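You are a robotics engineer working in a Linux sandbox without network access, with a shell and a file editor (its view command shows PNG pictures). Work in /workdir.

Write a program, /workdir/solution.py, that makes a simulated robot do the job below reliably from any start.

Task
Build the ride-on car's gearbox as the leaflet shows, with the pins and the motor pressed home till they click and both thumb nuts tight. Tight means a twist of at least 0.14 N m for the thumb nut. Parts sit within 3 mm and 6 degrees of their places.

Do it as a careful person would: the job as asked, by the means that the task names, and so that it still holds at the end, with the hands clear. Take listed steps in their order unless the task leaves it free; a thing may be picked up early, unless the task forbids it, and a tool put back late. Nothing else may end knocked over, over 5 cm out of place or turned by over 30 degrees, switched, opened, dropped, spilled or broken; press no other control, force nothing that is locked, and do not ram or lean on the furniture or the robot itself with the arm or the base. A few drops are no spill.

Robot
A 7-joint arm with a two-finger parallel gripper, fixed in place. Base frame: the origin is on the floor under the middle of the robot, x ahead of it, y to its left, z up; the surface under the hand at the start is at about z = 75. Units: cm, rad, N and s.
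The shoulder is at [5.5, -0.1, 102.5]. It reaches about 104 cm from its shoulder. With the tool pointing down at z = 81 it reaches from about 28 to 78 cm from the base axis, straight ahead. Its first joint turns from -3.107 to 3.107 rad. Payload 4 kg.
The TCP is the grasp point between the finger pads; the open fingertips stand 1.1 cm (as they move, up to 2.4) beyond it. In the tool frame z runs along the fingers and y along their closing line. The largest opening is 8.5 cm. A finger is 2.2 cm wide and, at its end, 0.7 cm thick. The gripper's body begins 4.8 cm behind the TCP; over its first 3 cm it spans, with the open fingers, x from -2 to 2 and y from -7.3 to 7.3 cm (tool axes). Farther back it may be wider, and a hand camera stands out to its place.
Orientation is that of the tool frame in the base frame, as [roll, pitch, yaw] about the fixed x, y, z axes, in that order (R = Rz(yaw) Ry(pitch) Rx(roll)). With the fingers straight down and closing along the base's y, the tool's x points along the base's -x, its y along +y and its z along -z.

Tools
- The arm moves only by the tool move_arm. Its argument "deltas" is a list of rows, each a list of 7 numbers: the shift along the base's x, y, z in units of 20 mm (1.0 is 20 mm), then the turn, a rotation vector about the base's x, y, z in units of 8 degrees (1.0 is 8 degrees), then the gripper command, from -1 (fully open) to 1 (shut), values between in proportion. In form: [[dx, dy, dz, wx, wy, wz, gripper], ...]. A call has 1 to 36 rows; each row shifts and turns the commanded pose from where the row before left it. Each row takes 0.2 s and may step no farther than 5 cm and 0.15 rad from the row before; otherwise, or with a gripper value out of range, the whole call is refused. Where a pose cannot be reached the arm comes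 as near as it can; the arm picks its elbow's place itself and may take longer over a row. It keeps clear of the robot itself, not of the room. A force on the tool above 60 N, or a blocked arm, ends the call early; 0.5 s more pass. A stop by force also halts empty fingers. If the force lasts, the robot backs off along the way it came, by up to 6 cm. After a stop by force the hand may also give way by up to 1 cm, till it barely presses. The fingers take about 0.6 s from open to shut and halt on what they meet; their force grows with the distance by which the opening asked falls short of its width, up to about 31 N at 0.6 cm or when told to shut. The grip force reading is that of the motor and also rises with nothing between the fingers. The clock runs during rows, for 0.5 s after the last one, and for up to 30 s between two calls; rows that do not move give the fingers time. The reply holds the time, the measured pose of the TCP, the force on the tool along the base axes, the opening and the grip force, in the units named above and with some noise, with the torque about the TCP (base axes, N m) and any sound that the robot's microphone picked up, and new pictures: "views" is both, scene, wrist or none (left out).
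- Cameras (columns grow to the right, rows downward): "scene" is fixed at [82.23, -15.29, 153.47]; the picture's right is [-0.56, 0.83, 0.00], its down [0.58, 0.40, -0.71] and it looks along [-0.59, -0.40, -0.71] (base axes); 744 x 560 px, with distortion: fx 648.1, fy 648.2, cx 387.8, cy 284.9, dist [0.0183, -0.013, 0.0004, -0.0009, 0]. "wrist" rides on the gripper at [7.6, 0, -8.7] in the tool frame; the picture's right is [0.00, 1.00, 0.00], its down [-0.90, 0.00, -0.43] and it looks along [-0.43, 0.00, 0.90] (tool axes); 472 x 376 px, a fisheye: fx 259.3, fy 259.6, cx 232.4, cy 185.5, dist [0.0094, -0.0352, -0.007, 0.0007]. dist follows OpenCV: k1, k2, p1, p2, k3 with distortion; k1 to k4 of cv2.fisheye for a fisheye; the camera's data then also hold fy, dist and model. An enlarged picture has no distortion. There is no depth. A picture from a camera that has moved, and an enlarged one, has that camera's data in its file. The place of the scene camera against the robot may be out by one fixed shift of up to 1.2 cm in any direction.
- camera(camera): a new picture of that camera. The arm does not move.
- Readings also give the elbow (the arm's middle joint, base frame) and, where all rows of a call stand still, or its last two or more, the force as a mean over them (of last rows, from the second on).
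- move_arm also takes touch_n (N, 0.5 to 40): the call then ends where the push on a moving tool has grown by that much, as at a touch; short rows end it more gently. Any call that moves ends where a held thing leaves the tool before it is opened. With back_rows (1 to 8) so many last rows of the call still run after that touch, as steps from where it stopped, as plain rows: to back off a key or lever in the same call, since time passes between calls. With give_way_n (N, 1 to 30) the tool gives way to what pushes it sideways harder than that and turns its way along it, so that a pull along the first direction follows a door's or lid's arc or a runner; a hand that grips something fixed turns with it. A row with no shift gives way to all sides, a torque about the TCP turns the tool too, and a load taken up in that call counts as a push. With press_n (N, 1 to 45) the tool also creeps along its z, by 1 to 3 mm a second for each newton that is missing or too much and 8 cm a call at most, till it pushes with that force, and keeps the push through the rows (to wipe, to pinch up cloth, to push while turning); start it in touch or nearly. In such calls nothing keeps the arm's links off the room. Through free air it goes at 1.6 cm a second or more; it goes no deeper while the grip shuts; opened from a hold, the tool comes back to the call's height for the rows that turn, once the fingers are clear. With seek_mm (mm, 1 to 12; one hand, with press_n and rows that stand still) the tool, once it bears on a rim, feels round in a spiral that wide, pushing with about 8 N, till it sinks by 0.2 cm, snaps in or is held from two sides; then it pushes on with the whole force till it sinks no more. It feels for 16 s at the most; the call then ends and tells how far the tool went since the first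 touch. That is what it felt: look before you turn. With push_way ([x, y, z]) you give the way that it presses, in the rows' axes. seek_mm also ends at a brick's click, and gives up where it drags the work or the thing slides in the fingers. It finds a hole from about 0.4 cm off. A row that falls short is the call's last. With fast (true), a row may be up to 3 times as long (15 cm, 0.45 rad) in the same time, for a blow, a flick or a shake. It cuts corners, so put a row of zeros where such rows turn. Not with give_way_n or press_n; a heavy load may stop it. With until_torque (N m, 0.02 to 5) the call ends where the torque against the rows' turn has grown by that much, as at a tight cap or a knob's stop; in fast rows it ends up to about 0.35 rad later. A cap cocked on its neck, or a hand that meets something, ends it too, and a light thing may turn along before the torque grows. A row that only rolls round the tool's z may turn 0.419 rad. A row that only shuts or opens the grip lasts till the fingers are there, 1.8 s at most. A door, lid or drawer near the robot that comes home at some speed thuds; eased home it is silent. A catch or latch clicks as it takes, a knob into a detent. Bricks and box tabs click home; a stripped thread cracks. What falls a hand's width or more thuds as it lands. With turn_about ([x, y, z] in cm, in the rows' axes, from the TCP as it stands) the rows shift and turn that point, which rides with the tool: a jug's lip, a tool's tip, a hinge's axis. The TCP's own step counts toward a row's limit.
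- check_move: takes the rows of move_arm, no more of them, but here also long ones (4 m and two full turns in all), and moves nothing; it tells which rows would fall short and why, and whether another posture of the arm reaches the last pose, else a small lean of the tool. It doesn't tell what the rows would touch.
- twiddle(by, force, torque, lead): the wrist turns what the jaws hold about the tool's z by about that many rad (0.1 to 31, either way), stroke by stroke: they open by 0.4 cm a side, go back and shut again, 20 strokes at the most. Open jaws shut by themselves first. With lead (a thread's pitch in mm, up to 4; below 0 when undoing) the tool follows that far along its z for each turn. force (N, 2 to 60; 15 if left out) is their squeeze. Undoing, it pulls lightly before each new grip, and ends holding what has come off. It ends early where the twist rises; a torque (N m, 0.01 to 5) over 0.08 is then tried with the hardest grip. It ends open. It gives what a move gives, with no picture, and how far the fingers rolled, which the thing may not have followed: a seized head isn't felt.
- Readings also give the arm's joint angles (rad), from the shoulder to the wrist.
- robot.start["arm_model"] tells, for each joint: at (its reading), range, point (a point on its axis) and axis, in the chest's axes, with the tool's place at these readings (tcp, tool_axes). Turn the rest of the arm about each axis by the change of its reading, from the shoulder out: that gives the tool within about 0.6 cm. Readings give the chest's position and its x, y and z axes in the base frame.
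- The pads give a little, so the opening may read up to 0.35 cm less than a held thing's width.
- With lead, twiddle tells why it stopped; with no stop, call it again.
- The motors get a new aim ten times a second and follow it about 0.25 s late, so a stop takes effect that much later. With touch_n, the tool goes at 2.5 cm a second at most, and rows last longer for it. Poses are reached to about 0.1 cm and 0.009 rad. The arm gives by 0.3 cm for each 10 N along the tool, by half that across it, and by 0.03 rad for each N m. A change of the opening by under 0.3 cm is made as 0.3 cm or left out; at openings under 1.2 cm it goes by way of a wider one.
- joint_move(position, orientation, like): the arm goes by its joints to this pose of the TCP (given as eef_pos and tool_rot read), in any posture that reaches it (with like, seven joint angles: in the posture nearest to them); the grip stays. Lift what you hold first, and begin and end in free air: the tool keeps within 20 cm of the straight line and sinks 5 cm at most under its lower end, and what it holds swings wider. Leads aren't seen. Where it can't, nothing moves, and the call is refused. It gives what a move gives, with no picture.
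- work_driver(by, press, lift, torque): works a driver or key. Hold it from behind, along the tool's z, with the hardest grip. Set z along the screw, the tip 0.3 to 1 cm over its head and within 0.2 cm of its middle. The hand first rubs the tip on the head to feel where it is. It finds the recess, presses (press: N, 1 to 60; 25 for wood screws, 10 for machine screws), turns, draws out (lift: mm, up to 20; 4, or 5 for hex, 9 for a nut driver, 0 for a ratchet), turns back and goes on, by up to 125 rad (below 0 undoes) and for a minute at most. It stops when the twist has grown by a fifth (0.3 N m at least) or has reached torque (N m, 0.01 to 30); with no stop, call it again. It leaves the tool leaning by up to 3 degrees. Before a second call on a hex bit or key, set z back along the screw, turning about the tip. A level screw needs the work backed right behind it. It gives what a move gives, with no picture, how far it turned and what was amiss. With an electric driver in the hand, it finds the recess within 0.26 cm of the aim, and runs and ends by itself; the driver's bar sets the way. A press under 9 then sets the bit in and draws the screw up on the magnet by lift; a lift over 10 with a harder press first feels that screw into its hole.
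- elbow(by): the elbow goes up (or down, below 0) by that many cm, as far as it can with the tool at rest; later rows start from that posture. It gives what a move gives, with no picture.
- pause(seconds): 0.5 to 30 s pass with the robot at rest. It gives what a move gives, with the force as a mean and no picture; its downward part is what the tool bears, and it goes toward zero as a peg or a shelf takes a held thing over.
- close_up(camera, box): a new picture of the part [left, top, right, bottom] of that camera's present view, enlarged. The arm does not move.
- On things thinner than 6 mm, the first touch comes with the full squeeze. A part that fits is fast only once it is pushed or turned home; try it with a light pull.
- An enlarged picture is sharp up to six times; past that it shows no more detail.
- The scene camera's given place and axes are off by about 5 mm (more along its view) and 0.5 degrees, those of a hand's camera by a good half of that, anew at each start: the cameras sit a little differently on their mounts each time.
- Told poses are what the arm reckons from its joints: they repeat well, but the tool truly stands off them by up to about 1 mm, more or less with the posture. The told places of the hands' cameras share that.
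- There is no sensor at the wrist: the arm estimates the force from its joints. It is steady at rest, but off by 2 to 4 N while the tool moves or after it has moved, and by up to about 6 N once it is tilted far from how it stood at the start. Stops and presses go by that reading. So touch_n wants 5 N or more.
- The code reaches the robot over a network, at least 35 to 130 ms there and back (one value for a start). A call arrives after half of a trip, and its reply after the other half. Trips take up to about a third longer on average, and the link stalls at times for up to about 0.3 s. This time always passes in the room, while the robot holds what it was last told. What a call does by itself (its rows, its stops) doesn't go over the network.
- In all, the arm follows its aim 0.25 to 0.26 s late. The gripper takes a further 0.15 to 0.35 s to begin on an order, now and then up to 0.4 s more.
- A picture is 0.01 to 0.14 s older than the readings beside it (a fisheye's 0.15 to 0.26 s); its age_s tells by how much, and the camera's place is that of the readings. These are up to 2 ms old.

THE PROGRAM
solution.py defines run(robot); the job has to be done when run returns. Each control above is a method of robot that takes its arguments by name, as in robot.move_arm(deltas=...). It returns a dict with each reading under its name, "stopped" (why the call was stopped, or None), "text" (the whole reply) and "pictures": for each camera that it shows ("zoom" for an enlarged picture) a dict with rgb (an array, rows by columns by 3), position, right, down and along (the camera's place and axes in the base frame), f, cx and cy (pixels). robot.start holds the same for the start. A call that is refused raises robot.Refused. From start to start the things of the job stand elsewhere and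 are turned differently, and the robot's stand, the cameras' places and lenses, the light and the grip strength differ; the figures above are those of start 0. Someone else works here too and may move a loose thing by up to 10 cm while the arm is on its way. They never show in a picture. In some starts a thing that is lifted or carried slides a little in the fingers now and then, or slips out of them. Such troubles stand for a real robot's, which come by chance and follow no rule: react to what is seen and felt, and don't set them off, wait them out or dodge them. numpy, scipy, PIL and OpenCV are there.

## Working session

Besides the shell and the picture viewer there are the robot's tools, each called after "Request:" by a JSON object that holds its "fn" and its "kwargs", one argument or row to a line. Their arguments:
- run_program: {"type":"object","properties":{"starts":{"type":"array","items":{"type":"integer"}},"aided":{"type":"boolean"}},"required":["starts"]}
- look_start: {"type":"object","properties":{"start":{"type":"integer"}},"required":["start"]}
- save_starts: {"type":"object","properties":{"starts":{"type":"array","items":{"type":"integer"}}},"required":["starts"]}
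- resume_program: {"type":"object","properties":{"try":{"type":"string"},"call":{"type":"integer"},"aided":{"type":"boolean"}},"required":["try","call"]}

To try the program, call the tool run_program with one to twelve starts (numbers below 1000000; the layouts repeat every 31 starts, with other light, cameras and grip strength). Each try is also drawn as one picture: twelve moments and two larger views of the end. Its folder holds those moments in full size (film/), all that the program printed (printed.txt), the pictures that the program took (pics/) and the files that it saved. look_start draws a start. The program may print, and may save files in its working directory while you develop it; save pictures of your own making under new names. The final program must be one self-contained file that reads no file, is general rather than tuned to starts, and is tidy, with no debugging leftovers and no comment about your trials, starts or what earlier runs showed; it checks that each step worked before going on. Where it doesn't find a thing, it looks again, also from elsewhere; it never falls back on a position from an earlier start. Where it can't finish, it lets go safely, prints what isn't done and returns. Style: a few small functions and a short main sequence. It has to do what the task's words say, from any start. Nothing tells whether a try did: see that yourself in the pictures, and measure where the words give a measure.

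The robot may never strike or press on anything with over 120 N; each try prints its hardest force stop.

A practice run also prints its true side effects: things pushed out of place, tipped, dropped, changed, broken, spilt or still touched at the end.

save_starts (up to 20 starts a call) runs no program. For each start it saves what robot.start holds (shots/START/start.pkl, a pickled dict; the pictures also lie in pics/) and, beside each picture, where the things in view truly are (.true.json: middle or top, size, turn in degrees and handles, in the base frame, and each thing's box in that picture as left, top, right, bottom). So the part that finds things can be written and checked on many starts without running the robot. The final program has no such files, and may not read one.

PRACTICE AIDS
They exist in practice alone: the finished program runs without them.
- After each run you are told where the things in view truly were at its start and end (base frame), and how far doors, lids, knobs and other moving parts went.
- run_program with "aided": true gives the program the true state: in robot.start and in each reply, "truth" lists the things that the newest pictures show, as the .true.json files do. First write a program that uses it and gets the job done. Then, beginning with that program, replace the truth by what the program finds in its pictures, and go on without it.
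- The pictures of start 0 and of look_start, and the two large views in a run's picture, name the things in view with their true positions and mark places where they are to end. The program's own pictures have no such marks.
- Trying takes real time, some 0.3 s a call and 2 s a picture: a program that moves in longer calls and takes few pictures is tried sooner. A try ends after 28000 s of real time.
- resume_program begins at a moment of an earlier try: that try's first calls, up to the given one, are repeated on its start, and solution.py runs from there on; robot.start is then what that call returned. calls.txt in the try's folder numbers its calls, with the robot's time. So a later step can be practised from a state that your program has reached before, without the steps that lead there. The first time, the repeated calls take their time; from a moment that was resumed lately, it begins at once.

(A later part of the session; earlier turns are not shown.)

```bash
cd /workdir; cat dev/src/2_vision.py
```

```text
# ---------------------------------------------------------------- matching models to pictures

# Spreads: how far a pose may be off, as three shifts and three turns.
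LOOSE = (1, 1, 1, .3, .3, .3)
LEVEL = (1, 1, .02, .001, .001, .1)
UPRIGHT = (.3, .3, .3, .002, .002, .05)
FIXED = (.08, .08, .03, .002, .002, .004)
STANDING = (.12, .12, .04, .01, .01, .01)
IN_HAND = (.15, .04, .12, .008, .03, .008)
SCENE_SHIFT = (.15, .15, .05, .0002, .0002, .0002)
STILL = (1e-4,) * 6
FOUND = .55     # the agreement at which a thing counts as seen
PLAIN = .68     # and at which a close inspection leaves no doubt


def visible(points, eye, placed, margin=-.015):
    """Which points none of the placed shapes, grown by a margin, hides from the eye."""
    seen = np.ones(len(points), bool)
    for shape, place in placed:
        local, lens = apply(inv(place), points), point(inv(place), eye)
        rays = (lens - local) / norm(lens - local, axis=1)[:, None]
        near = seen & (norm(np.cross(shape.centre - local, rays), axis=1) < shape.radius)
        if near.any():
            seen[near] = ~shape.hides(local[near], lens, -margin)
    return seen


class Camera:
    """A camera's error: its pose is the true one in the frame of the told one."""

    def __init__(self):
        self.pose, self.wood = np.eye(4), np.array(WOOD)


class View:
    """An enlarged picture, with the camera and the hand as they stood."""

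    def __init__(self, picture, camera, tool, opening):
        self.picture, self.camera, self.tool = picture, camera, tool
        axes = np.c_[picture['right'], picture['down'], picture['along']]
        self.told = pose(picture['position'], Rotation.from_matrix(axes).as_rotvec())
        self.hand = hand_shape(round(min(opening, 8.5), 1))
        self.log = np.log(picture['rgb'].astype(np.float32) + 8)
        self.size = np.array(self.log.shape[1::-1])

    @property
    def pose(self):
        return self.told @ self.camera.pose

    def project(self, points):
        """The pixels of points, and the centimetres that a pixel spans there."""
        local, picture = apply(inv(self.pose), np.atleast_2d(points)), self.picture
        scale = np.maximum(local[:, 2], 1) / picture['f']
        return local[:, :2] / scale[:, None] + [picture['cx'], picture['cy']], scale

    def covers(self, pixels, margin=3):
        return ((pixels > margin) & (pixels < self.size - 1 - margin)).all(-1)

    def edges(self, shape, place, others):
        """A placed shape's edge points that show here, with their normals in the picture."""
        eye = point(inv(place), self.pose[:3, 3])
        local = shape.edges(eye)
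        local = local[~shape.hides(local[:, :3], eye)]
        points = apply(place, local[:, :3])
        pixels, _ = self.project(points)
        tangents = self.project(apply(place, local[:, :3] + .01 * local[:, 3:]))[0] - pixels
        normals = tangents[:, ::-1] * [1, -1] / (norm(tangents, axis=1)[:, None] + 1e-9)
        placed, eye = [(body.shape, body.where(self.tool)) for body in others], self.pose[:3, 3]
        shown = (self.covers(pixels) & visible(points, eye, placed)
                 & visible(points, eye, [(self.hand, self.tool)], margin=.08))
        return local[shown, :3], normals[shown]

    def likeness(self, log, colour):
        """How much each pixel is like a colour, from 0 to 1."""
        misses = (chroma(log) - self.camera.wood - colour.mean) / colour.spread
        return np.exp(-.5 * np.sum(misses ** 2, -1)).astype(np.float32)


class Change(View):
    """What is new in a view against an earlier one from the same place; it stands in for a colour."""

    def __init__(self, view, earlier):
        vars(self).update(vars(view))
        marks = apply(pose((*view.pose[:2, 3], BOARD_Z)), grid([-9, 9], [-9, 9], [0]))
        warp = cv2.getPerspectiveTransform(*(np.float32(v.project(marks)[0]) for v in (earlier, view)))
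        old = cv2.warpPerspective(earlier.log, warp, view.log.shape[1::-1], borderMode=cv2.BORDER_REPLICATE)
        new = view.log - cv2.GaussianBlur(view.log - old, (0, 0), 7)    # less the shade of the arm
        self.log = new - np.clip(new, cv2.erode(old, None), cv2.dilate(old, None))

    def likeness(self, log, colour):
        return np.tanh(norm(log, axis=-1) / .25) ** 2


def chroma(log):
    return np.stack([log[..., 0] - log[..., 1], log[..., 2] - log[..., 1], log.mean(-1)], -1)


def sample(image, pixels):
    x, y = np.moveaxis(pixels, -1, 0).astype(np.float32)
    return cv2.remap(image, x, y, cv2.INTER_LINEAR, borderMode=cv2.BORDER_REPLICATE)


class Patch:
    """A part of a picture at a shape's grain, on which poses of that shape are scored."""
    WAYS = 12

    def __init__(self, view, shape, centre, reach, others):
        (middle,), (scale,) = view.project(centre)
        self.view, self.shape, self.others = view, shape, others
        self.grain = max(shape.grain, scale)
        self.step, self.slack = self.grain / scale, int(1.3 * reach / self.grain) + 1
        cells = np.arange(2 * (int((1.25 * shape.radius + bool(shape.beyond)) / self.grain) + self.slack) + 7)
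        self.corner = middle - cells.mean() * self.step
        pixels = self.corner + self.step * np.stack(np.meshgrid(cells, cells), -1)
        log = sample(cv2.GaussianBlur(view.log, (0, 0), max(.7, self.step / 2)), pixels)
        inside = view.covers(pixels, 1)
        self.colour = view.likeness(log, shape.colour) * inside if shape.colour else None
        dy, dx = np.gradient(log, axis=(0, 1))
        slopes = np.array([norm(dx * np.cos(a) + dy * np.sin(a), axis=2) for a in circle(self.WAYS) / 2])
        steepest = slopes.max(0) + 1e-6
        lines = (slopes / steepest) ** 8 * steepest ** 2 / (steepest ** 2 + .03 ** 2) * inside
        lines = np.array([cv2.GaussianBlur(line, (0, 0), .9) for line in lines], np.float32)
        self.lines = sliding_window_view(lines - lines.mean(0), (2 * self.slack + 1,) * 2, (1, 2))

    def cells(self, points):
        return np.round((self.view.project(points)[0] - self.corner) / self.step).astype(np.int32)

    def edge_scores(self, shape, place):
        """How well the shown edge points lie on lines, at each shift of the picture."""
        local, normals = self.view.edges(shape, place, self.others)
        x, y = np.clip(self.cells(apply(place, local)) - self.slack, 0, self.lines.shape[1] - 1).T
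        ways = np.round(np.arctan2(normals[:, 1], normals[:, 0]) / np.pi * self.WAYS).astype(int)
        total = np.zeros(self.lines.shape[3:], np.float32)
        for cell in zip(ways % self.WAYS, y, x):
            total += self.lines[cell]
        return 3 * (total - .05 * len(x)) / (len(x) / 2 + .3 * len(shape.rims) + 20)

    def colour_scores(self, place):
        """The shape's colour inside its outline less that just outside, at each shift."""
        whole, paint = np.zeros((2, *self.colour.shape), np.uint8)
        for painted, hull in self.shape.hulls:
            corners = cv2.convexHull(self.cells(apply(place, hull)))
            for mask in (whole, paint)[:1 + painted]:
                cv2.fillConvexPoly(mask, corners, 1)
        band = cv2.dilate(whole, np.ones((7, 7))) - whole
        kernel = np.float32(paint / (paint.sum() + 1) - band / (band.sum() + 1))
        inner = slice(self.slack, -self.slack)
        return cv2.matchTemplate(self.colour.astype(np.float32), kernel[inner, inner], cv2.TM_CCORR)

    def scores(self, place):
        scores = self.edge_scores(self.shape, place)
        if self.shape.beyond:
            scores -= np.maximum(self.edge_scores(self.shape.beyond, place), 0)
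        return scores + .5 * self.colour_scores(place) if self.shape.colour else scores

    def score(self, place):
        return self.scores(place)[self.slack, self.slack]


def match_edges(view, body, others, reach):
    """A body's edge points and their normals, with the pixels of the edges found near them."""
    place = body.where(view.tool)
    local, normals = view.edges(body.shape, place, others)
    if not len(local):
        return local, normals, normals
    pixels, scale = view.project(apply(place, local))
    span = max(2, reach / scale.mean())
    steps = np.linspace(-span, span, 25)
    image = cv2.GaussianBlur(view.log, (0, 0), max(.9, span / 7))
    profiles = sample(image, pixels[:, None] + steps[:, None] * normals[:, None])
    slopes = norm(np.gradient(profiles, axis=1), axis=2)
    left, middle, right = slopes[:, :-2], slopes[:, 1:-1], slopes[:, 2:]
    peaks = (middle > left) & (middle >= right) & (middle > .006)
    best = np.argmax(peaks * np.sqrt(middle) * np.exp(-(steps[1:-1] / span) ** 2), 1)
    rows = np.arange(len(best))
    exact = steps[1:-1] + span / 24 * (left - right) / np.minimum(left - 2 * middle + right, -1e-9)
    found = peaks[rows, best]
    return local[found], normals[found], (pixels + exact[rows, best, None] * normals)[found]


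def match_whole(view, body, others, reach):
    """The same, from the shift of the picture at which the whole body fits best."""
    place = body.where(view.tool)
    local, normals = view.edges(body.shape, place, others)
    patch = Patch(view, body.shape, point(place, body.shape.centre), reach, others)
    shift = np.array(cv2.minMaxLoc(np.float32(patch.scores(place)))[3]) - patch.slack
    return local, normals, view.project(apply(place, local))[0] + shift * patch.step


def edge_equations(view, body, match, free, tolerance):
    """Weighted misses of matched edge points, and their derivatives by the free poses."""
    local, normals, targets = match
    place, camera = body.where(view.tool), view.pose
    points = apply(place, local)
    pixels, scale = view.project(points)
    misses = np.sum((targets - pixels) * normals, 1) * scale
    seen = apply(inv(camera), points)
    slopes = np.c_[normals, -np.sum(normals * seen[:, :2], 1) / seen[:, 2]] @ camera[:3, :3].T
    rows = np.zeros((len(points), len(free), 6))
    for thing, sign, frame, origin in ((body, 1, body.frame(view.tool), place),
                                       (view.camera, -1, view.told, camera)):
        if thing in free:
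            moments = np.cross(points - origin[:3, 3], slopes)
            rows[:, free.index(thing)] = sign * np.c_[slopes @ frame[:3, :3], moments @ frame[:3, :3]]
    variance = (.015 ** 2 + (.3 * scale) ** 2) * max(1, len(points) / 12)
    weights = (variance * (1 + (misses / tolerance) ** 2) ** 2) ** -.5
    return np.c_[rows.reshape(len(points), 6 * len(free)), misses] * weights[:, None]


def fit(views, spreads, world, jump=0, reaches=(.25, .15, .1, .07, .05, .05)):
    """Moves bodies and cameras, each within its spread, till the edges lie on the pictures'."""
    free = list(spreads)
    starts, firmness = [thing.pose for thing in free], 1 / np.concatenate(list(spreads.values()))
    pairs = [(view, body) for view in views for body in free if isinstance(body, Body)]
    for match, reach in [(match_whole, jump)] * (jump > 0) + [(match_edges, r) for r in reaches]:
        matches = [match(view, body, [b for b in world if b is not body], reach) for view, body in pairs]
        for _ in range(4):
            strain = np.concatenate([difference(s, thing.pose) for s, thing in zip(starts, free)])
            system = np.concatenate(
                [np.c_[np.diag(firmness), -strain * firmness]]
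                + [edge_equations(*pair, found, free, reach / 2) for pair, found in zip(pairs, matches)])
            steps = np.linalg.lstsq(system[:, :-1], system[:, -1], rcond=None)[0]
            for thing, step in zip(free, steps.reshape(-1, 6)):
                thing.pose = nudged(thing.pose, step)


def agreement(views, body, world):
    """How well the pictures bear out a body's pose."""
    others, scores = [b for b in world if b is not body], []
    for view in views:
        place = body.where(view.tool)
        scores.append(Patch(view, body.shape, point(place, body.shape.centre), 0, others).score(place))
    return np.mean(scores)


def search(views, body, world, guesses, reach, rise=0, spread=LOOSE, doubt=lambda: 0):
    """Puts a body at the best pose near one of the guesses and tells how well that agrees.

    The guesses are shifted by up to reach sideways and by up to rise in height. Doubt tells
    what speaks against the body's present pose.
    """
    shape, others = body.shape, [b for b in world if b is not body]
    centre = point(guesses, shape.centre).mean(0)
    patches = [Patch(view, shape, centre, np.hypot(reach, rise) + 1, others) for view in views]
    grain = min(patch.grain for patch in patches)
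    level = np.arange(-reach, reach + 1e-6, grain * 1.3)
    shifts = grid(level, level, np.linspace(-rise, rise, 2 * round(rise / grain / 3) + 1))
    cells = [np.clip(p.cells(centre + shifts) - p.cells(centre) + p.slack, 0, 2 * p.slack).T for p in patches]
    peaks = []
    for guess in guesses:
        total = np.mean([patch.scores(guess)[y, x] for patch, (x, y) in zip(patches, cells)], 0)
        peaks.append((total.max(), pose(shifts[total.argmax()]) @ guess))
    tried, results = [], []
    for _, body.pose in sorted(peaks, key=lambda peak: -peak[0]):
        mark = np.r_[body.pose[:3, 2 if shape.symmetric else 0], body.centre / shape.radius]
        if len(tried) < 8 and all(norm(mark - other) > .4 for other in tried) and doubt() < .7:
            tried.append(mark)
            fit(views, {body: spread}, world, reaches=grain * np.array([3, 2, 1.5, 1, .7]))
            results.append((agreement(views, body, world) - doubt(), body.pose))
    score, body.pose = max(results or [(0, body.pose)], key=lambda result: result[0])
    return score


def straighten(views, body, world):
    """Stands a body upright if the pictures bear that out about as well as its lean."""
    leaning, score = body.pose, agreement(views, body, world)
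    top = pose(point(leaning, body.shape.hull[:, 2].max() * Z))
    body.pose = top @ pose(turn=swing(leaning[:3, 2], Z)) @ inv(top) @ leaning
    fit(views, {body: UPRIGHT}, world)
    if agreement(views, body, world) < .93 * score:
        body.pose = leaning


def attitudes(tilts, count):
    """Turns that tilt an axis by each of these degrees, in up to count directions."""
    return np.concatenate([about(Z, circle(round(count * np.sin(angle)) or 1)) @ about(Y, angle)
                           for angle in np.radians(tilts)])


def resting(shape, turns, spot, level):
    """A shape's poses with its middle over a spot and its lowest point so far above the board."""
    places = np.r_[spot[:2], 0] - point(turns, shape.centre)
    places[:, 2] = BOARD_Z + level - apply(turns, shape.hull)[..., 2].min(1)
    return pose(places) @ turns


def colour_spots(view, shape, frame, extent, known=()):
    """Where the picture has lone patches of a shape's colour and size, on a plane of the frame.

    Patches that lie on the fingers or on a known thing count for less.
    """
    image = view.likeness(cv2.GaussianBlur(view.log, (0, 0), 1), shape.colour)
    free = np.ones_like(image)
    for hull in [apply(body.pose, hull) for body in known for _, hull in body.shape.hulls] + [
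            apply(view.tool, hull) for _, hull in view.hand.hulls[:6]]:
        cv2.fillConvexPoly(free, cv2.convexHull(np.int32(view.project(hull)[0])), .25)
    paint = np.ptp(np.concatenate([hull for painted, hull in shape.hulls if painted]), axis=0)
    cell = paint.max() / 22
    xs, ys = (np.arange(low, high, cell) for low, high in extent)
    points = apply(frame, grid(xs, ys, [shape.centre[2]]))
    pixels = view.project(points)[0].reshape(len(xs), len(ys), 2)
    plane = sample(image * cv2.erode(free, np.ones((5, 5))), pixels) * np.float32(view.covers(pixels))
    plane = cv2.GaussianBlur(plane, (0, 0), paint[1] / 4.5 / cell)
    halo = cv2.circle(np.zeros((41, 41), np.uint8), (20, 20), 20, 1)
    blobs = ((plane - cv2.dilate(plane, halo)) * (plane == cv2.dilate(plane, np.ones((9, 9))))).ravel()
    return [(blobs[i], points[i]) for i in np.argsort(-blobs)[:8] if blobs[i] > .02]
```

```bash
cd /workdir; cat dev/src/3_arm.py; sed -n 1,250p dev/src/4_job.py
```

```text
# ---------------------------------------------------------------- the arm

SHOULDER = np.array([6, 0, 102.5])
UPPER_ARM, FOREARM, HAND = 42.08, 31.44, 30.95
LENS = np.array([7.63, 0, -8.68])
LENS_POSE = pose(LENS) @ about(Y, -.4448) @ about(Z, np.pi / 2)
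SAFE_Z = BOARD_Z + 8.4      # above the studs and all that stands on the board
GIVE = .06                  # cm for each N with which the tool bears down
ROOM = 3.0                  # a gap this wide counts as free


def wrist_of(tools):
    return point(tools, (0, 0, -HAND)) - SHOULDER


def heading_of(vectors):
    return np.arctan2(vectors[..., 1], vectors[..., 0])


def strain(tools):
    """How awkward tool poses are for the arm with its elbow up; infinite out of reach."""
    wrist = wrist_of(tools)
    span = norm(wrist, axis=-1)
    cosine = (span ** 2 + FOREARM ** 2 - UPPER_ARM ** 2) / (2 * span * FOREARM)
    slope = np.arccos(wrist[..., 2] / span) + np.arccos(np.clip(cosine, -1, 1))
    hand = inv(about(Z, heading_of(wrist)) @ about(Y, slope)) @ tools
    roll = np.arctan(hand[..., 1, 2] / (hand[..., 0, 2] + 1e-9))
    hand = about(Z, -roll) @ hand
    bend = np.arctan2(hand[..., 0, 2], hand[..., 2, 2])
    twist = heading_of(-(about(Y, -bend) @ hand)[..., 0])
    reached = ((span > 26.3) & (span < 71.7) & (abs(bend) < 1.9) & (abs(twist) < 2.7)
               & (norm((tools[..., :3, 3] - SHOULDER)[..., :2], axis=-1) > 20))
    cost = .05 * twist ** 4 / 4 + .4 * roll ** 2 + 2 * np.maximum(.35 - bend, 0) + .2 * np.maximum(span - 68, 0)
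    return np.where(reached, cost, np.inf)


def posture(tool):
    """A tool pose as position, lean, and twist against the arm's heading."""
    lean = swing(-Z, tool[:3, 2])
    twist = heading_of((pose(turn=-lean) @ tool)[:, 0]) - heading_of(wrist_of(tool))
    return np.r_[tool[:3, 3], lean, (twist + np.pi) % (2 * np.pi) - np.pi]


def tools_at(postures):
    """The tool poses of postures, drawn in or pushed out to where the arm reaches."""
    tools = pose(postures[:, :3], postures[:, 3:6]) @ DOWN
    wrist = wrist_of(tools)
    flat, rise = norm(wrist[:, :2], axis=1), wrist[:, 2]
    wanted = np.clip(flat, np.sqrt(np.maximum(26 ** 2 - rise ** 2, 225)), np.sqrt(72 ** 2 - rise ** 2))
    tools[:, :2, 3] += wrist[:, :2] * (wanted / flat - 1)[:, None]
    return tools @ about(Z, -heading_of(wrist) - postures[:, 6])


def eased(change, step):
    """Fractions of a move that starts and ends gently, in rows of about step at the most."""
    rows = int(1.5 * max(norm(change[:3]) / step, norm(change[3:]) / .13)) + 1
    return (1 - np.cos(np.linspace(0, np.pi, rows + 1)[1:, None])) / 2


def leg(start, end):
    return start + eased(end - start, 3.5) * (end - start)


def clearance(points, tools, bodies):
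    """For each tool pose, the least gap between points that ride with it and the bodies."""
    cloud = apply(tools, points)
    gaps = np.full(cloud.shape[:-1], ROOM)
    for body in bodies:
        near = norm(cloud - body.centre, axis=-1) < body.shape.radius + ROOM
        gaps[near] = np.minimum(gaps[near], body.distance(cloud[near]))
    return gaps.min(-1)


def crowding(gaps, least=.1):
    return np.where(gaps > least, .3 / np.maximum(gaps, least) - .3 / ROOM, np.inf)


class Arm:
    """The robot, with the pose that it was last told, what it holds and its cameras."""

    def __init__(self, robot):
        self.robot, self.lenses = robot, robot.start['pictures']
        self.cameras = {'wrist': Camera(), 'scene': Camera()}
        self.load, self.opening, self.clicked = None, 8.5, False
        self.read(robot.start)
        self.aim = self.tool

    def read(self, reply):
        self.reply, self.width = reply, reply['grip_width']
        self.tool = pose(reply['eef_pos'], Rotation.from_euler('xyz', reply['tool_rot']).as_rotvec())
        self.clicked |= 'snap' in reply['text']

    @property
    def lag(self):
        """How far the tool stands above where it was told to go."""
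        return self.tool[2, 3] - self.aim[2, 3]

    @property
    def bearing(self):
        """The force with which the tool bears down, by how much the arm gives."""
        return self.lag / GIVE

    def call(self, control, **arguments):
        """Uses a control that moves the arm by itself; tells why it stopped."""
        self.read(getattr(self.robot, control)(**arguments))
        self.aim = self.tool
        return self.reply['stopped'] or ''

    def follow(self, path, hold=1, **options):
        """Goes through tool poses; tells whether a touch ended the move early."""
        steps, last = [], self.aim
        for target in list(path) + [path[-1]] * hold:
            change, last = difference(last, target), target
            count = int(max(norm(change[:3]) / 4.8, norm(change[3:]) / .145)) + 1
            steps += [change / count] * count
        for first in range(0, len(steps), 36):
            rows = [[*(step[:3] / 2), *np.degrees(step[3:] / 8), 1 - self.opening / 4.25]
                    for step in steps[first:first + 36]]
            self.read(self.robot.move_arm(deltas=np.array(rows).tolist(), **options))
            if self.reply['stopped']:
                break
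        stopped = self.reply['stopped'] or ''
        self.aim = self.tool if stopped else last
        if self.load and (self.width < .2 or 'left the tool' in stopped):
            self.let_go(fall=self.load.where(self.tool)[2, 3] - BOARD_Z)
            raise Setback('it slipped out of the fingers')
        if stopped and 'as much as was ask' not in stopped:
            raise Setback(stopped)
        return bool(stopped)

    def glide(self, target, step=1.0, **options):
        """Goes straight to a pose."""
        change = difference(self.aim, target)
        return self.follow([nudged(self.aim, part * change) for part in eased(change, step)], **options)

    def grip(self, opening):
        self.opening = min(opening, 8.5)
        self.follow([self.aim], hold=2)

    def let_go(self, fall=0):
        self.load.pose, self.load.held, self.load = raised(self.load.where(self.tool), -fall), False, None

    def outline(self):
        """Points on the hand and on what it holds, in the tool frame."""
        points = hand_shape(round(min(max(self.width, self.opening), 8.5), 1)).skin
        return np.r_[points, apply(self.load.pose, self.load.shape.skin)] if self.load else points

    def travel(self, target, obstacles):
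        """Goes to a pose: straight if it is close by, else up, over the things on the board and down."""
        if norm(difference(self.aim, target) * [1, 1, 0, 8, 8, 8]) < 1:
            self.glide(target)
        else:
            self.follow([*self.route(target, obstacles), target])
        miss = norm(difference(self.tool, target) * np.repeat([1, 15], 3))
        if miss > .17:
            self.aim = self.tool
            if miss > .6:
                raise Setback('the arm did not get there')
            self.glide(target)

    def route(self, target, obstacles):
        start, end, points = posture(self.aim), posture(target), self.outline()
        start[6] += 2 * np.pi * round((self.reply['joint angles'][6] - start[6]) / (2 * np.pi))
        routes = []
        for extra, power in ((0, 1), (0, 3), (0, .4), (8, 1), (8, 3), (8, .4), (18, 1)):
            parts = np.r_[[[0]], eased(end - start, 3.5)]
            over = start + (end - start) * parts ** np.repeat([1, power], [3, 4])
            lowest = apply(tools_at(over), points)[..., 2].min(1)
            over[:, 2] += np.maximum(SAFE_Z + extra - lowest, 0)
            routes.append((clearance(points, tools_at(over), obstacles).min(), over))
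            if routes[-1][0] > 1:
                break
        over = max(routes, key=lambda route: route[0])[1]
        return tools_at(np.r_[leg(start, over[0]), over[1:], leg(over[-1], end)])

    def settle(self, target, local):
        """Goes to a pose, and repeats small moves till a point of the tool frame is right over its place."""
        wanted = point(target, local)
        for attempt in range(6):
            self.glide(target, step=.4, hold=0)
            miss = (wanted - point(self.tool, local)) * [1, 1, 0]
            if norm(miss) < .03 + .005 * attempt:
                break
            target = pose(.7 * miss) @ target
        self.aim = raised(self.aim, self.lag)

    def eye(self, name, tool):
        """The true pose of a camera."""
        lens = self.lenses[name]
        axes = Rotation.from_matrix(np.c_[lens['right'], lens['down'], lens['along']]).as_rotvec()
        return (tool @ LENS_POSE if name == 'wrist' else pose(lens['position'], axes)) @ self.cameras[name].pose

    def zoom(self, name, target, half):
        """An enlarged picture round a point, in a list that is empty if the camera does not cover it."""
        lens, local = self.lenses[name], point(inv(self.eye(name, self.tool)), target)
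        off_axis = np.arctan2(norm(local[:2]), local[2])
        spread = off_axis if name == 'wrist' else np.tan(min(off_axis, 1.5))
        pixel = [lens['cx'], lens['cy']] + lens['f'] * spread * local[:2] / (norm(local[:2]) + 1e-9)
        size, half = lens['rgb'].shape[1::-1], max(20, lens['f'] * np.arctan(half / norm(local)))
        low, high = np.clip(pixel - half, 0, size), np.clip(pixel + half, 0, size)
        if (high - low).min() < 25:
            return []
        picture = self.robot.close_up(camera=name, box=np.r_[low, high].astype(int).tolist())['pictures']['zoom']
        return [View(picture, self.cameras[name], self.tool, self.width)]


# ---------------------------------------------------------------- the things of the job

# A part starts to go in with its origin at the mouth, a point of the base. It is measured at
# the height hover, has caught at the depth bite, for which it may take some force, and is
# home at the depth travel.
Seat = namedtuple('Seat', 'base mouth travel bite hover force', defaults=(.3, .7, 5))
Grasp = namedtuple('Grasp', 'tool width cost')

PLAY = 1.3      # how much wider than a part the fingers open
MISSES = [(0, 0)] * 3 + [(r * np.cos(a), r * np.sin(a)) for r, a in grid([.1, .18], 2 * circle(5))]


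class Cell:
    """The arm and what is known of the things round it."""

    def __init__(self, robot):
        self.arm = Arm(robot)
        self.board, self.fittings = Body('board', BOARD), Body('fittings', FITTINGS)
        self.case, self.leaflet = Body('case', CASE), Body('leaflet', LEAFLET)
        self.pins = [Body(f'pin {n + 1}', PIN, Seat(self.case, boss, boss[2] - .3, .3, 1.3, 12))
                     for n, boss in enumerate(BOSSES)]
        gears = [Body(name, shape, Seat(pin, (0, 0, 5.2), 5.5 - boss[2]))
                 for (name, shape), pin, boss in zip(GEARS.items(), self.pins, BOSSES)]
        self.cover = Body('cover', COVER, Seat(self.case, (0, 0, 3.68), 1.55, .4))
        nuts = [Body(f'thumb nut {n + 1}', NUT, Seat(self.case, (*stud, 7.1), 1.2, .45))
                for n, stud in enumerate(STUDS)]
        motor = Body('motor', MOTOR, Seat(self.cover, (*MOTOR_AXIS, 3.77), 1.85, 1.0, 1.4))
        self.parts = [*self.pins, *gears, self.cover, *nuts, motor]
        self.to_do, self.first_views = list(self.parts), []
        self.misses, self.luck = 0, np.random.default_rng(0)

    @property
    def world(self):
        return [body for body in (self.board, self.fittings, self.case, self.leaflet, *self.parts)
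                if body.pose is not None]

    @property
    def housing(self):
        return [self.case] if self.cover in self.to_do else [self.case, self.cover]

    def obstacles(self, *but):
        return [body for body in self.world if not body.held and body not in but]

    def go(self, target):
        self.arm.travel(target, self.obstacles())


def mouth_of(part):
    return point(part.seat.base.pose, part.seat.mouth)


def depth_of(part, tool):
    return mouth_of(part)[2] - part.where(tool)[2, 3]


def engaged(part):
    """Whether a part that is not held stands in its seat, if not yet home."""
    return (norm((part.pose[:3, 3] - mouth_of(part))[:2]) < .3 and tilt(part.pose) < .1
            and part.seat.bite - .15 < depth_of(part, None) < part.seat.travel + .4)


def at_home(part):
    return engaged(part) and depth_of(part, None) > part.seat.travel - .22


# ---------------------------------------------------------------- finding things

def viewpoints(target, distance, twists, leans):
    """Tool poses from which the wrist camera sees a point, clear above the fingers."""
    twist, lean = grid(twists, leans).T
    turns = about(Z, heading_of(target - SHOULDER)) @ about(Y, -lean) @ about(Z, twist) @ DOWN
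    return pose(target - point(turns, LENS + distance * np.array([-.2, 0, .98]))) @ turns


def look(cell, target, distance, half, sides=(0,), twists=np.arange(-2, 2.1, .5), slant=0):
    """Wrist pictures of a point, taken about from above and from places side by side."""
    tools = viewpoints(target, distance, twists, np.arange(-.6, 1, .1))
    stations = tools[:, None] @ pose(np.multiply.outer(sides, Y))
    rays = tools[:, :3, :3] @ [-.2, 0, .98]
    outward = np.arcsin(rays[:, :2] @ (target - SHOULDER)[:2] / norm((target - SHOULDER)[:2]))
    gaps = clearance(cell.arm.outline(), stations, cell.obstacles())
    cost = (strain(stations) + crowding(gaps, 1)).max(1) + 4 * (outward - slant) ** 2 + .1 * abs(
        np.array([posture(tool)[6] for tool in tools]))
    if not np.isfinite(cost.min()):
        raise Setback('there is no place to look from')
    views = []
    for station in stations[cost.argmin()]:
        cell.go(station)
        views += cell.arm.zoom('wrist', target, half)
    return views


def spot_case(cell):
    """Finds the case roughly in the scene camera's picture."""
    arm, case = cell.arm, cell.case
    view, = arm.zoom('scene', point(arm.eye('scene', None), 100 * Z), 200)
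    results = [(0, None)]
    for _, spot in colour_spots(view, CASE, pose(BOARD_Z * Z), ((-40, 80), (-80, 80))):
        if 28 < norm((spot - SHOULDER)[:2]) < 72:
            guesses = resting(CASE, about(Z, circle(60)), spot, 0)
            results.append((search([view], case, [], guesses, 4, spread=LEVEL), case.pose))
    score, case.pose = max(results, key=lambda result: result[0])
    return score > FOUND / 2


def measure_case(cell):
    """Measures the case, and with it the wrist camera's error, from four sides."""
    case, camera, centre = cell.case, cell.arm.cameras['wrist'], cell.case.centre - 2 * Z
    views = look(cell, centre, 30, 13, twists=[0])
    if search(views, case, [], case.pose @ about(Z, circle(2)), 3, spread=LEVEL) < FOUND:
        return False
    centre, rough, results = case.centre - 2 * Z, case.pose, []
    for twist, distance, slant in ((-1.6, 22, 0), (1.6, 22, 0), (0, 22, -.35)):
        views += look(cell, centre, distance, 10.5, twists=[twist], slant=slant)
    for depth in (-.8, -.4, 0, .4, .8):
        case.pose, camera.pose = rough, pose(depth * Z)
        fit(views, {case: LEVEL, camera: (.3, .3, .3, .01, .01, .01)}, [case], jump=1.2)
        results.append((agreement(views, case, [case]), case.pose, camera.pose))
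    score, case.pose, camera.pose = max(results, key=lambda result: result[0])
    return score > FOUND


def find_case(cell):
    """Finds the case; where the arm may hide it, swings the arm aside and looks again."""
    arm, start = cell.arm, posture(cell.arm.tool)
    arm.call('elbow', by=30)
    for turn in (.7, -.7, 0):
        if spot_case(cell) and measure_case(cell):
            cell.board.pose = cell.fittings.pose = cell.case.pose
            return
        cell.case.pose = None
        heading = heading_of(start[:3] - SHOULDER) + turn
        cell.go(about(Z, heading) @ pose((38, 0, 108)) @ DOWN)
    raise Setback('the case was not found')


def overview(cell):
    """Wrist pictures that cover the board and its surroundings."""
    cell.arm.opening = 8.5
    stations = apply(cell.board.pose, grid([-33, -11, 11, 33], [2], [0]))
    return [view for station in stations for view in look(cell, station, 42, 25)]


def measure_bench(cell, views):
    """Measures the board, its colour, the scene camera's error and the leaflet."""
    arm, board = cell.arm, cell.board
    fit(views, {board: (.3, .3, .01, .001, .001, .02)}, cell.world, reaches=(.5, .3, .2))
    cell.fittings.pose = board.pose
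    scene = arm.zoom('scene', board.pose[:3, 3], 45)
    wood = apply(board.pose, grid(np.arange(-30, 30), np.arange(-12, 12), [0]))
    for group in (views, scene):
        colours = [sample(view.log, view.project(wood)[0][None])[0, view.covers(view.project(wood)[0])]
                   for view in group]
        group[0].camera.wood = np.median(chroma(np.concatenate(colours)), 0)
    fit(scene + arm.zoom('scene', cell.case.centre, 11),
        {cell.case: STILL, scene[0].camera: (.8, .8, .8, .01, .01, .01)}, cell.world, jump=2.5)
    guess = board.pose @ pose((16, 17.5, -BOARD_THICKNESS), (1.067, 0, 0))
    cell.leaflet.pose = guess
    search(scene + views, cell.leaflet, cell.world, guess[None], 14, spread=(3, 3, .3, .05, .02, .05))


def ways_to_rest(cell, part, spot, reach):
    """Sets of guesses at a part's pose near a spot, each with the rise and the spread it allows."""
    shape, rise = part.shape, 1
    if (abs(point(inv(cell.case.pose), spot)[:2]) < np.add((8.5, 4), reach)).all():
        rise = 2.3 if shape is PIN else 4.8
    if shape is PIN:
        for level in (-BOARD_THICKNESS, 0, CASE_FLOOR):
            yield resting(shape, attitudes([90], 144)[:72], spot, level), 0, LEVEL
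        yield resting(shape, attitudes([0], 1), spot, rise - 1), rise, UPRIGHT
        turns = attitudes(np.arange(7, 85, 7), 48)
    else:
        turns = attitudes(np.linspace(0, 180, 15), 24) if shape.symmetric else about(Z, circle(60))
    yield resting(shape, turns, spot, rise - 1.6), rise, LOOSE


def examine(cell, part, views, spot, reaches):
    """Searches pictures for a part near a spot, on the bench or on top of the gearbox."""
    for reach in reaches:
        results = [(search(views, part, cell.world, guesses, reach, rise, spread, lambda: doubt(cell, part)),
                    part.pose) for guesses, rise, spread in ways_to_rest(cell, part, spot, reach)]
        score, part.pose = max(results, key=lambda result: result[0])
        spot = part.centre
    return score


def astray(cell, spot):
    """How far a spot is from the board and the strip of table round it."""
    return max(0, *abs(point(inv(cell.board.pose), spot)[:2] - (0, 1.5)) - (37, 17))


def doubt(cell, part):
    """How much it speaks against a pose that it is taken, floats, lies in another thing or is far off."""
    skin, others = apply(part.pose, part.shape.skin), cell.obstacles(part)
    gap = min(body.distance(skin).min() for body in others)
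    taken = any(body.shape is part.shape and norm(body.centre - part.centre) < 1 for body in others)
    slack, leaning = (.15, abs(np.sin(2 * tilt(part.pose))) > .03) if part.shape is PIN else (.5, False)
    return 9 * taken + .3 * max(0, abs(gap) / slack - 1) + .25 * leaning + .1 * astray(cell, part.centre)


def leads(cell, views, part):
    """The spots that have a part's colour, each after its strength, the strongest first."""
    known, found = cell.obstacles(part, cell.board) if part.shape.colour else [], []
    blobs = [blob for view in views
             for blob in colour_spots(view, part.shape, cell.board.pose, ((-50, 50), (-26, 28)), known)]
    for strength, spot in sorted(blobs, key=lambda blob: -blob[0]):
        if astray(cell, spot) < 5 and all(norm(spot - other) > max(2, part.shape.radius) for _, other in found):
            found.append((strength, spot))
    return found[:6]


def survey(cell, views, part):
    """The rough poses in which pictures from afar may show a part, the likeliest first."""
    found, part.pose = [(FOUND, None)], None
    for strength, spot in leads(cell, views, part):
        if max(score for score, _ in found) > 1.1 + 2 * strength:
            break
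        near = sorted(views, key=lambda view: norm(view.project(spot)[0] - view.size / 2))
        near = near[:1 + near[1].covers(near[1].project(spot)[0][0], 30)]
        score = examine(cell, part, near, spot, [4.5, 2] if part.shape is MOTOR else [2 + part.shape.radius / 3])
        found.append((score + 2 * strength, part.pose))
    return [place for _, place in sorted(found, key=lambda result: -result[0])]


def inspect(cell, part):
    """Measures a part from close by; tells whether it is still about where it was."""
    spot, size = part.centre, part.shape.radius
    views = [view for sides, slant in (((0,), .65), ((-10, 10), .25))
             for view in look(cell, spot, 21 + size / 2, size + 2.5, sides, slant=slant)]
    if examine(cell, part, views, spot, [2]) < PLAIN:
        return False
    fit(views, {part: (.3, .3, .3, .1, .1, .1)}, cell.world, reaches=(.1, .07, .05, .05))
    if tilt(part.pose) < .2:
        straighten(views, part, cell.world)
    return True


def whereabouts(cell, part):
    """Rough poses for a part: where it was last, then from a new overview, then from a close search."""
    last = cell.case.centre if part.pose is None else part.centre
    yield part.pose
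    if part.shape is PIN:
        yield cell.board.pose @ pose((*RACK[cell.pins.index(part)], 0))
    views = overview(cell)
    yield from survey(cell, views if part.shape.colour else list(map(Change, views, cell.first_views)), part)[:3]
    tiles = apply(cell.board.pose, grid(np.arange(-36, 37, 12), [-11, 1, 13], [0]))
    for tile in sorted(tiles, key=lambda tile: norm(tile - last)):
        part.pose = None
        if examine(cell, part, look(cell, tile, 30, 11, sides=(-8, 8), slant=.1), tile, [6.5, 2]) > FOUND:
            yield part.pose
```

```bash
cd /workdir; sed -n 250,660p dev/src/4_job.py
```

```text
            yield part.pose


def find(cell, part):
    for part.pose in whereabouts(cell, part):
        if part.pose is not None and inspect(cell, part):
            return
    part.pose = None
    raise Setback('it was not found')


# ---------------------------------------------------------------- choosing grasps

def pad_fit(handle, leans):
    """Shifts of the pads against a handle's middle, and for each lean how poorly they hold it."""
    across, depth = grid(np.arange(-.8, .81, .2), np.arange(-.4, 1.6, .05)).T
    length = handle.high - handle.low
    line = np.linspace(-length / 2, length / 2, 40)[:, None, None]
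    x, z = line * np.sin(leans)[:, None] - across, -line * np.cos(leans)[:, None] - depth
    held = np.mean((abs(x) < 1.08) & (z < 0) & (z > -3.7), 0)
    cost = 3 * (1 - held) + .6 * abs(across) + .5 * abs(depth - length / 2)
    return np.c_[across, 0 * across, depth - fingertip(handle.width)], np.where(held * length > .22, cost, np.inf)


def grasps(cell, part):
    """The grasps, as tool poses in the part's frame, that the arm can make where it lies."""
    leans, found = np.radians(np.arange(-144, 145, 6)), []
    for handle in part.shape.handles:
        shifts, pad_cost = pad_fit(handle, leans)
        half, tip = (handle.width + PLAY) / 2, fingertip(handle.width)
        fingers = grid([-1.1, 0, 1.1], [-half - .7, -half, half, half + .7], tip - np.arange(0, 2.1, .5))
        tips = grid([-1.1, 1.1], [-half - .7, 0, half + .7], [tip])
        middle = pose((handle.x, handle.y, (handle.low + handle.high) / 2))
        frames = middle @ about(Z, handle.headings)[:, None] @ DOWN @ about(Y, leans)
        gaps = part.shape.distance(apply(frames[0, :, None] @ pose(shifts), fingers)).min(-1)
        pad_cost[gaps < .13] = np.inf
        slant = np.pi - tilt(part.pose @ frames)
        usable = (slant < 1.1) & np.isfinite(strain(part.pose @ frames) + pad_cost.min(1))
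        for heading, lean in zip(*np.nonzero(usable)):
            tools = frames[heading, lean] @ pose(shifts)
            cost = np.where(clearance(tips, part.pose @ tools, [cell.board]) > .02, pad_cost[lean], np.inf)
            found.append(Grasp(tools[cost.argmin()], handle.width, cost.min() + handle.cost
                               + 2.5 * abs(leans[lean]) + .6 * slant[heading, lean] ** 2))
    return [grasp for grasp in found if np.isfinite(grasp.cost)]


def approach_cost(cell, part, grasp):
    """What it costs to come in to a grasp and to lift the part from there."""
    hand, tool = hand_shape(round(min(grasp.width + PLAY, 8.5), 1)).skin, part.pose @ grasp.tool
    tools = np.r_[tool @ pose(np.outer([0, -2, -4], Z)), [raised(tool, 3)]]
    gaps = clearance(hand, tools, cell.obstacles(part, cell.board))
    body = clearance(hand[hand[:, 2] < -1.5], tools[:1], [part, cell.board])
    return (strain(tools) + crowding(np.minimum(gaps, body - .3))).max()


def best_seating(cell, part, held, width):
    """The cost and the turn about the upright of the best way to bring a held part home."""
    turns = about(Z, circle(24) if part.shape.symmetric else circle(1))
    homes = pose(mouth_of(part) - part.seat.travel * Z - cell.case.pose[:3, 3]) @ cell.case.pose @ turns
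    tools, hand = homes @ inv(held), hand_shape(round(min(width + .8, 8.5), 1)).skin
    gaps = np.minimum(*clearance(hand, raised(tools, [[0], [2]]), cell.obstacles(part)))
    scene = cell.arm.eye('scene', None)[:3, 3] - mouth_of(part)
    facing = np.cos(heading_of(tools[:, :3, 0]) - heading_of(scene))
    cost = strain(raised(tools, [[0], [8]])).max(0) + crowding(gaps) + .8 * np.maximum(facing + .4, 0)
    return cost.min(), turns[cost.argmin()]


def choose_grasp(cell, part):
    """The best grasp from which the part can go in, else the best to set it down anew with."""
    best, seatings = Grasp(None, 0, np.inf), {}
    for grasp in sorted(grasps(cell, part), key=lambda grasp: grasp.cost):
        held = inv(grasp.tool)
        kind = tuple(held[:3, 2 * part.shape.symmetric:].round(2).flat)
        if grasp.cost > best.cost:
            break
        if kind not in seatings:
            seatings[kind] = min(best_seating(cell, part, held, grasp.width)[0], 6)
        cost = grasp.cost + seatings[kind] + cell.luck.random() * cell.misses / 3
        if cost < best.cost:
            grasp = grasp._replace(cost=cost + approach_cost(cell, part, grasp))
            best = min(best, grasp, key=lambda grasp: grasp.cost)
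    return best


# ---------------------------------------------------------------- handling

def pick(cell, part):
    """Takes a part, after a last look at whether it is still there."""
    arm, ends, options = cell.arm, [part.pose], []
    if part.shape is PIN and tilt(part.pose) > .8:
        ends.append(part.pose @ pose(2 * PIN.centre) @ DOWN)
    for part.pose in ends:
        options.append((choose_grasp(cell, part), part.pose))
    grasp, part.pose = min(options, key=lambda option: option[0].cost)
    if grasp.tool is None:
        raise Setback('the hand cannot get at it')
    arm.opening = min(grasp.width + PLAY, 8.5)
    cell.go(part.pose @ grasp.tool @ pose(-4 * Z))
    views = arm.zoom('wrist', part.centre, part.shape.radius + 1)
    fit(views, {part: (.15, .15, .04, .01, .01, .01)}, cell.world)
    if agreement(views, part, cell.world) < FOUND:
        raise Setback('it is no longer there')
    target = part.pose @ grasp.tool
    arm.glide(target, step=.45, touch_n=7)
    if norm(arm.tool[:3, 3] - target[:3, 3]) > .3:
        raise Setback('the fingers met something')
    arm.grip(0)
    if abs(arm.width - grasp.width) > .3:
        raise Setback('the fingers missed it')
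    slip = (inv(arm.tool) @ target)[:3, 3] * [1, 0, 1]
    part.pose, part.held, arm.load = pose(slip) @ inv(grasp.tool), True, part
    arm.glide(raised(arm.aim, 3))


def release(arm, rise):
    """Opens the fingers a little and draws the hand back."""
    arm.glide(raised(arm.aim, arm.lag), hold=0)
    if arm.load:
        arm.let_go()
    arm.grip(arm.width + .8)
    arm.glide(arm.aim @ pose(-rise * Z))


def free_spot(cell, part):
    """A place on the board with room round it, at an easy reach."""
    spots = apply(cell.board.pose, grid(np.arange(-27, 28, 1.5), np.arange(-7, 10, 1.5), [.5]))
    room = np.min([body.distance(spots) for body in cell.obstacles(part, cell.board)], 0)
    reach = norm((spots - SHOULDER)[:, :2], axis=1)
    return spots[np.argmax(np.minimum(room, part.shape.radius + 4) - .1 * abs(reach - 55))] - .5 * Z


def set_down(cell, part):
    """Puts a held part on a free spot, as nearly upright as the hand can lean; a pin as nearly flat."""
    arm, spot = cell.arm, free_spot(cell, part)
    heading, lean = grid(circle(18), np.linspace(-1.1, 1.1, 37)).T
    turns = about(Z, heading) @ DOWN @ about(Y, lean)
    places = spot - point(turns @ part.pose, part.shape.centre)
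    places[:, 2] = spot[2] - apply(turns @ part.pose, part.shape.hull)[..., 2].min(1)
    tools, hand = pose(places) @ turns, hand_shape(round(min(arm.width + .8, 8.5), 1)).skin
    gaps = np.minimum(clearance(np.r_[hand, arm.outline()], tools, cell.obstacles(cell.board)),
                      clearance(hand[hand[:, 2] < -1.5], tools, [cell.board]) - .3)
    askew = abs(tilt(tools @ part.pose) - np.pi / 2 * (part.shape is PIN))
    cost = strain(raised(tools, [[0], [6]])).max(0) + crowding(gaps) + 6 * askew
    if not np.isfinite(cost.min()):
        raise Setback('there is no room to set it down')
    cell.go(raised(tools[cost.argmin()], 1.5))
    arm.glide(raised(arm.aim, -1.6), step=.25, touch_n=5)
    release(arm, 4)


def seating_pose(cell, part, turn, depth, offset=(0, 0)):
    """The tool pose that has a held part at some depth in its seat."""
    place = cell.case.pose @ turn
    place[:3, 3] = mouth_of(part) + [*offset, -depth]
    return place @ inv(part.pose)


def sight_seat(cell, part, turn):
    """Carries a held part to where the wrist camera sees its seat past it, and measures the seat."""
    arm, mouth = cell.arm, mouth_of(part)
    tool = seating_pose(cell, part, turn, mouth[2] - SAFE_Z)
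    marks = mouth + (.4 + part.shape.radius / 3) * about(Z, circle(8))[:, :3, 0]
    hand = hand_shape(round(arm.width, 1))
    for back, way in grid([0, 2, 3.5, 5, 7, 10, 13], np.radians([180, 90, -90])):
        heading = heading_of(tool[:3, 0]) + way
        station = pose(back * np.array([np.cos(heading), np.sin(heading), 0])) @ tool
        seen = visible(marks, point(station, LENS), [(hand, station), (part.shape, station @ part.pose)])
        if seen.all() and np.isfinite(strain(station)):
            break
    cell.go(station)
    views = arm.zoom('wrist', mouth, part.shape.radius + 1.5)
    fit(views, {part.seat.base: surroundings(cell, part)[part.seat.base]}, cell.world)
    measure_hold(cell, part, arm.zoom('wrist', point(part.where(arm.tool), part.shape.centre), part.shape.radius + 1.2))
    return views


def measure_hold(cell, part, views):
    """Measures how a part sits in the fingers; it may have slid between the pads."""
    tool, others = cell.arm.tool, cell.obstacles()
    fit(views, {part: np.multiply(IN_HAND, (.01, 1, .01, 1, .01, 1))}, cell.world, reaches=(.15, .1))
    slides = np.arange(-.7, 1.5, .07)
    places = raised(part.where(tool), -slides)
    patches = [Patch(view, part.shape, point(places[15], part.shape.centre), 1, others) for view in views]
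    scores = [np.mean([patch.score(place) for patch in patches]) for place in places]
    part.pose = inv(tool) @ places[np.argmax(scores - .4 * np.minimum(abs(slides), .3))]
    fit(views, {part: IN_HAND}, cell.world, reaches=(.15, .1, .07, .05, .05))


def scene_view(cell, target, half):
    """The scene camera's picture round a point of the gearbox, unless the arm hides the gearbox."""
    views, camera = cell.arm.zoom('scene', target, half), cell.arm.cameras['scene']
    before = camera.pose
    fit(views, {**dict.fromkeys(cell.housing, STILL), camera: SCENE_SHIFT}, cell.world)
    if views and agreement(views, cell.housing[-1], cell.world) > .1:
        return views
    camera.pose = before
    return []


def surroundings(cell, part):
    """The spreads of all that a part at its seat is measured against."""
    return {part.seat.base: STANDING, **dict.fromkeys(cell.housing, FIXED), cell.arm.cameras['scene']: SCENE_SHIFT}


def measure_gap(cell, part, seat_views):
    """Measures a held part against its seat just below it, with both cameras."""
    arm = cell.arm
    centre, size = point(part.where(arm.tool), part.shape.centre), part.shape.radius + 1.2
    views = arm.zoom('wrist', centre, size) + scene_view(cell, centre - Z, size + 1.5)
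    fit(seat_views + views, {part: IN_HAND, **surroundings(cell, part)}, cell.world, reaches=(.15, .1, .07, .05, .05))


def dragging(cell, part):
    """Whether the case has come up with a part that was drawn back from its seat."""
    case, mouth = cell.case, mouth_of(part)
    views, resting = cell.arm.zoom('wrist', mouth, 7) + cell.arm.zoom('scene', mouth, 7), case.pose
    fit(views, {case: (.2, .2, .3, .05, .05, .02)}, cell.world, reaches=(.5, .4, .25, .15, .1))
    rise, case.pose = point(case.pose @ inv(resting), mouth)[2] - mouth[2], resting
    return rise > .25


def push(arm, distance, force):
    """Lowers the tool in steps till it has gone that far, bears that force or something clicks."""
    floor = arm.tool[2, 3] - distance
    while arm.tool[2, 3] > floor and arm.bearing < force and not arm.clicked:
        step = np.clip(min(arm.tool[2, 3] - floor, (force - arm.bearing) * GIVE) + .03, .1, .6)
        arm.follow(raised(arm.aim, -step * np.array([.4, .8, 1])), hold=0)


def lower(arm, part, depth, force):
    """Pushes a held part toward a depth in its seat, and tells how deep it got."""
    push(arm, depth - depth_of(part, arm.tool), force)
    return depth_of(part, arm.tool)


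def enter(cell, part, turn):
    """Brings a held part into the mouth of its seat, measuring anew after each miss."""
    arm, seat = cell.arm, part.seat
    for miss, offset in enumerate(MISSES):
        if miss % 2 == 0:
            seat_views = sight_seat(cell, part, turn)
        cell.go(seating_pose(cell, part, turn, -seat.hover))
        measure_gap(cell, part, seat_views)
        arm.settle(seating_pose(cell, part, turn, -seat.hover, offset), part.pose[:3, 3])
        depth = lower(arm, part, seat.bite, seat.force)
        if depth >= seat.bite or arm.clicked:
            return
        if depth < -.15:
            part.pose = inv(arm.tool) @ raised(part.where(arm.tool), max(depth, -.5))
        arm.glide(raised(arm.aim, arm.lag + .55), step=.3)
        if dragging(cell, part):
            arm.glide(raised(arm.aim, -.55), step=.3)
            return
    raise Setback('it does not go in')


def slide_home(arm, part, depth):
    """Lowers a held part to a depth; where teeth stand on teeth, lifts it clear and turns it a little."""
    arm.glide(raised(arm.aim, min(0, depth_of(part, arm.aim) - depth + 1)), step=.3, touch_n=6)
    for turn in np.radians([8, 8, 8, -32, -8, -8, 28, -8, 16, -24]):
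        if lower(arm, part, depth + .05, 6) > depth - .2 or part.shape in (COVER, NUT):
            return
        arm.glide(raised(arm.aim, arm.lag + .15), hold=0)
        axis = pose(part.where(arm.aim)[:3, 3])
        arm.glide(axis @ about(Z, turn) @ inv(axis) @ arm.aim, hold=0)
    raise Setback('its teeth do not mesh')


def check(cell, part):
    """Measures a part that was just let go, from where the hand is."""
    size = part.shape.radius + 1.5
    views = cell.arm.zoom('wrist', part.centre, size) + scene_view(cell, part.centre, size + 1.5)
    fit(views, {part: (.15, .15, .3, .02, .02, .02), **surroundings(cell, part)}, cell.world)
    if agreement(views[:1], part, cell.world) < FOUND * .6 or not engaged(part):
        raise Setback('it does not stand in its seat')


def insert(cell, part, turn):
    arm, seat = cell.arm, part.seat
    enter(cell, part, turn)
    if part.shape is not PIN:
        slide_home(arm, part, seat.travel - (.55 if part.shape is NUT else .15 if part.shape is MOTOR else 0))
    if part.shape in (PIN, MOTOR):
        lower(arm, part, seat.travel + .3, 18)
    release(arm, 4.5)
    part.pose[2, 3] = max(part.pose[2, 3], mouth_of(part)[2] - seat.travel)
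    check(cell, part)


def stand_over(cell, part, height, opening):
    """Brings the fingertips straight down over a part's axis, to some height above its foot."""
    arm = cell.arm
    tools = pose(point(part.pose, height * Z) + fingertip(opening) * Z) @ about(Z, circle(24)) @ DOWN
    gaps = clearance(hand_shape(opening).skin, tools, cell.obstacles(part))
    twists = np.array([posture(tool)[6] for tool in tools])
    target = tools[np.argmin(strain(tools) - 3 * np.minimum(gaps, 1) + abs(twists))]
    arm.opening = opening
    cell.go(raised(target, 2.5))
    arm.settle(raised(target, 1), (0, 0, 0))
    arm.glide(raised(arm.aim, -1), step=.25, touch_n=7)


def press_home(cell, part):
    """Presses a part that has not yet clicked with the shut fingertips."""
    arm = cell.arm
    left = part.seat.travel - depth_of(part, None)
    stand_over(cell, part, part.shape.hull[:, 2].max() + .3, 0)
    push(arm, left + .9, 28)
    arm.glide(raised(arm.tool, 4))
    part.pose = raised(part.pose, -left) if arm.clicked else part.pose
    check(cell, part)
    if not arm.clicked:
        raise Setback('it has not clicked')


def tighten(cell, nut):
    """Runs a thumb nut down its stud till the twist reaches 0.2 N m."""
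    arm, home = cell.arm, mouth_of(nut)[2] - nut.seat.travel
    nut.pose[2, 3] = np.clip(nut.pose[2, 3] + .15, home, home + .5)
    stand_over(cell, nut, .8, 3.2)
    for _ in range(4):
        stopped = arm.call('twiddle', by=31, force=15, torque=.2, lead=.8)
        if stopped:
            break
    arm.opening = arm.width
    arm.glide(raised(arm.aim, 4))
    nut.pose[2, 3] = home
    check(cell, nut)
    if 'torque asked for' not in stopped:
        raise Setback('it is not tight')


def attempt(cell, part):
    """One go at a part; tells whether it is home."""
    if not part.held:
        find(cell, part)
        if not (at_home(part) or engaged(part) and part.shape in (PIN, NUT)):
            pick(cell, part)
    if part.held:
        cost, turn = best_seating(cell, part, part.pose, cell.arm.width)
        if not np.isfinite(cost):
            set_down(cell, part)
            return False
        cell.arm.clicked = False
        insert(cell, part, turn)
    if part.shape is NUT:
        tighten(cell, part)
    elif part.shape in (PIN, MOTOR) and not cell.arm.clicked:
        press_home(cell, part)
    return at_home(part)


def clear_hand(cell, keep=False):
    """Draws the hand up, after setting down what it holds unless that is to be kept."""
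    arm = cell.arm
    for _ in range(3):
        try:
            if not arm.load:
                arm.glide(raised(arm.aim, arm.lag), hold=0)
                arm.grip(arm.width + .8)
            elif not keep:
                set_down(cell, arm.load)
            cell.go(raised(arm.aim, max(0, SAFE_Z + 6 - arm.aim[2, 3])))
            return
        except Setback as setback:
            print(f'clearing the hand: {setback}')


def install(cell, part):
    cell.arm.clicked = False
    for cell.misses in range(10):
        try:
            if attempt(cell, part):
                return
        except Setback as setback:
            print(f'{part.name}: {setback}')
        clear_hand(cell, keep=cell.misses % 2 == 0)
    raise Setback(f'the {part.name} is not in place')


def prepare(cell):
    find_case(cell)
    views = cell.first_views = overview(cell)
    measure_bench(cell, views)
    for pin, hole in zip(cell.pins, RACK):
        pin.pose = cell.board.pose @ pose((*hole, 0))
    for part in cell.parts[len(cell.pins):]:
        part.pose = survey(cell, views, part)[0]
    for part in cell.parts:
        if part.pose is None or part.shape is MOTOR:
            find(cell, part)


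def run(robot):
    cell = Cell(robot)
    try:
        prepare(cell)
        while cell.to_do:
            install(cell, cell.to_do[0])
            cell.to_do.pop(0)
    except (Setback, robot.Refused) as setback:
        print(f'Stopped: {setback}. Not done:', ', '.join(part.name for part in cell.to_do))
    clear_hand(cell)
```

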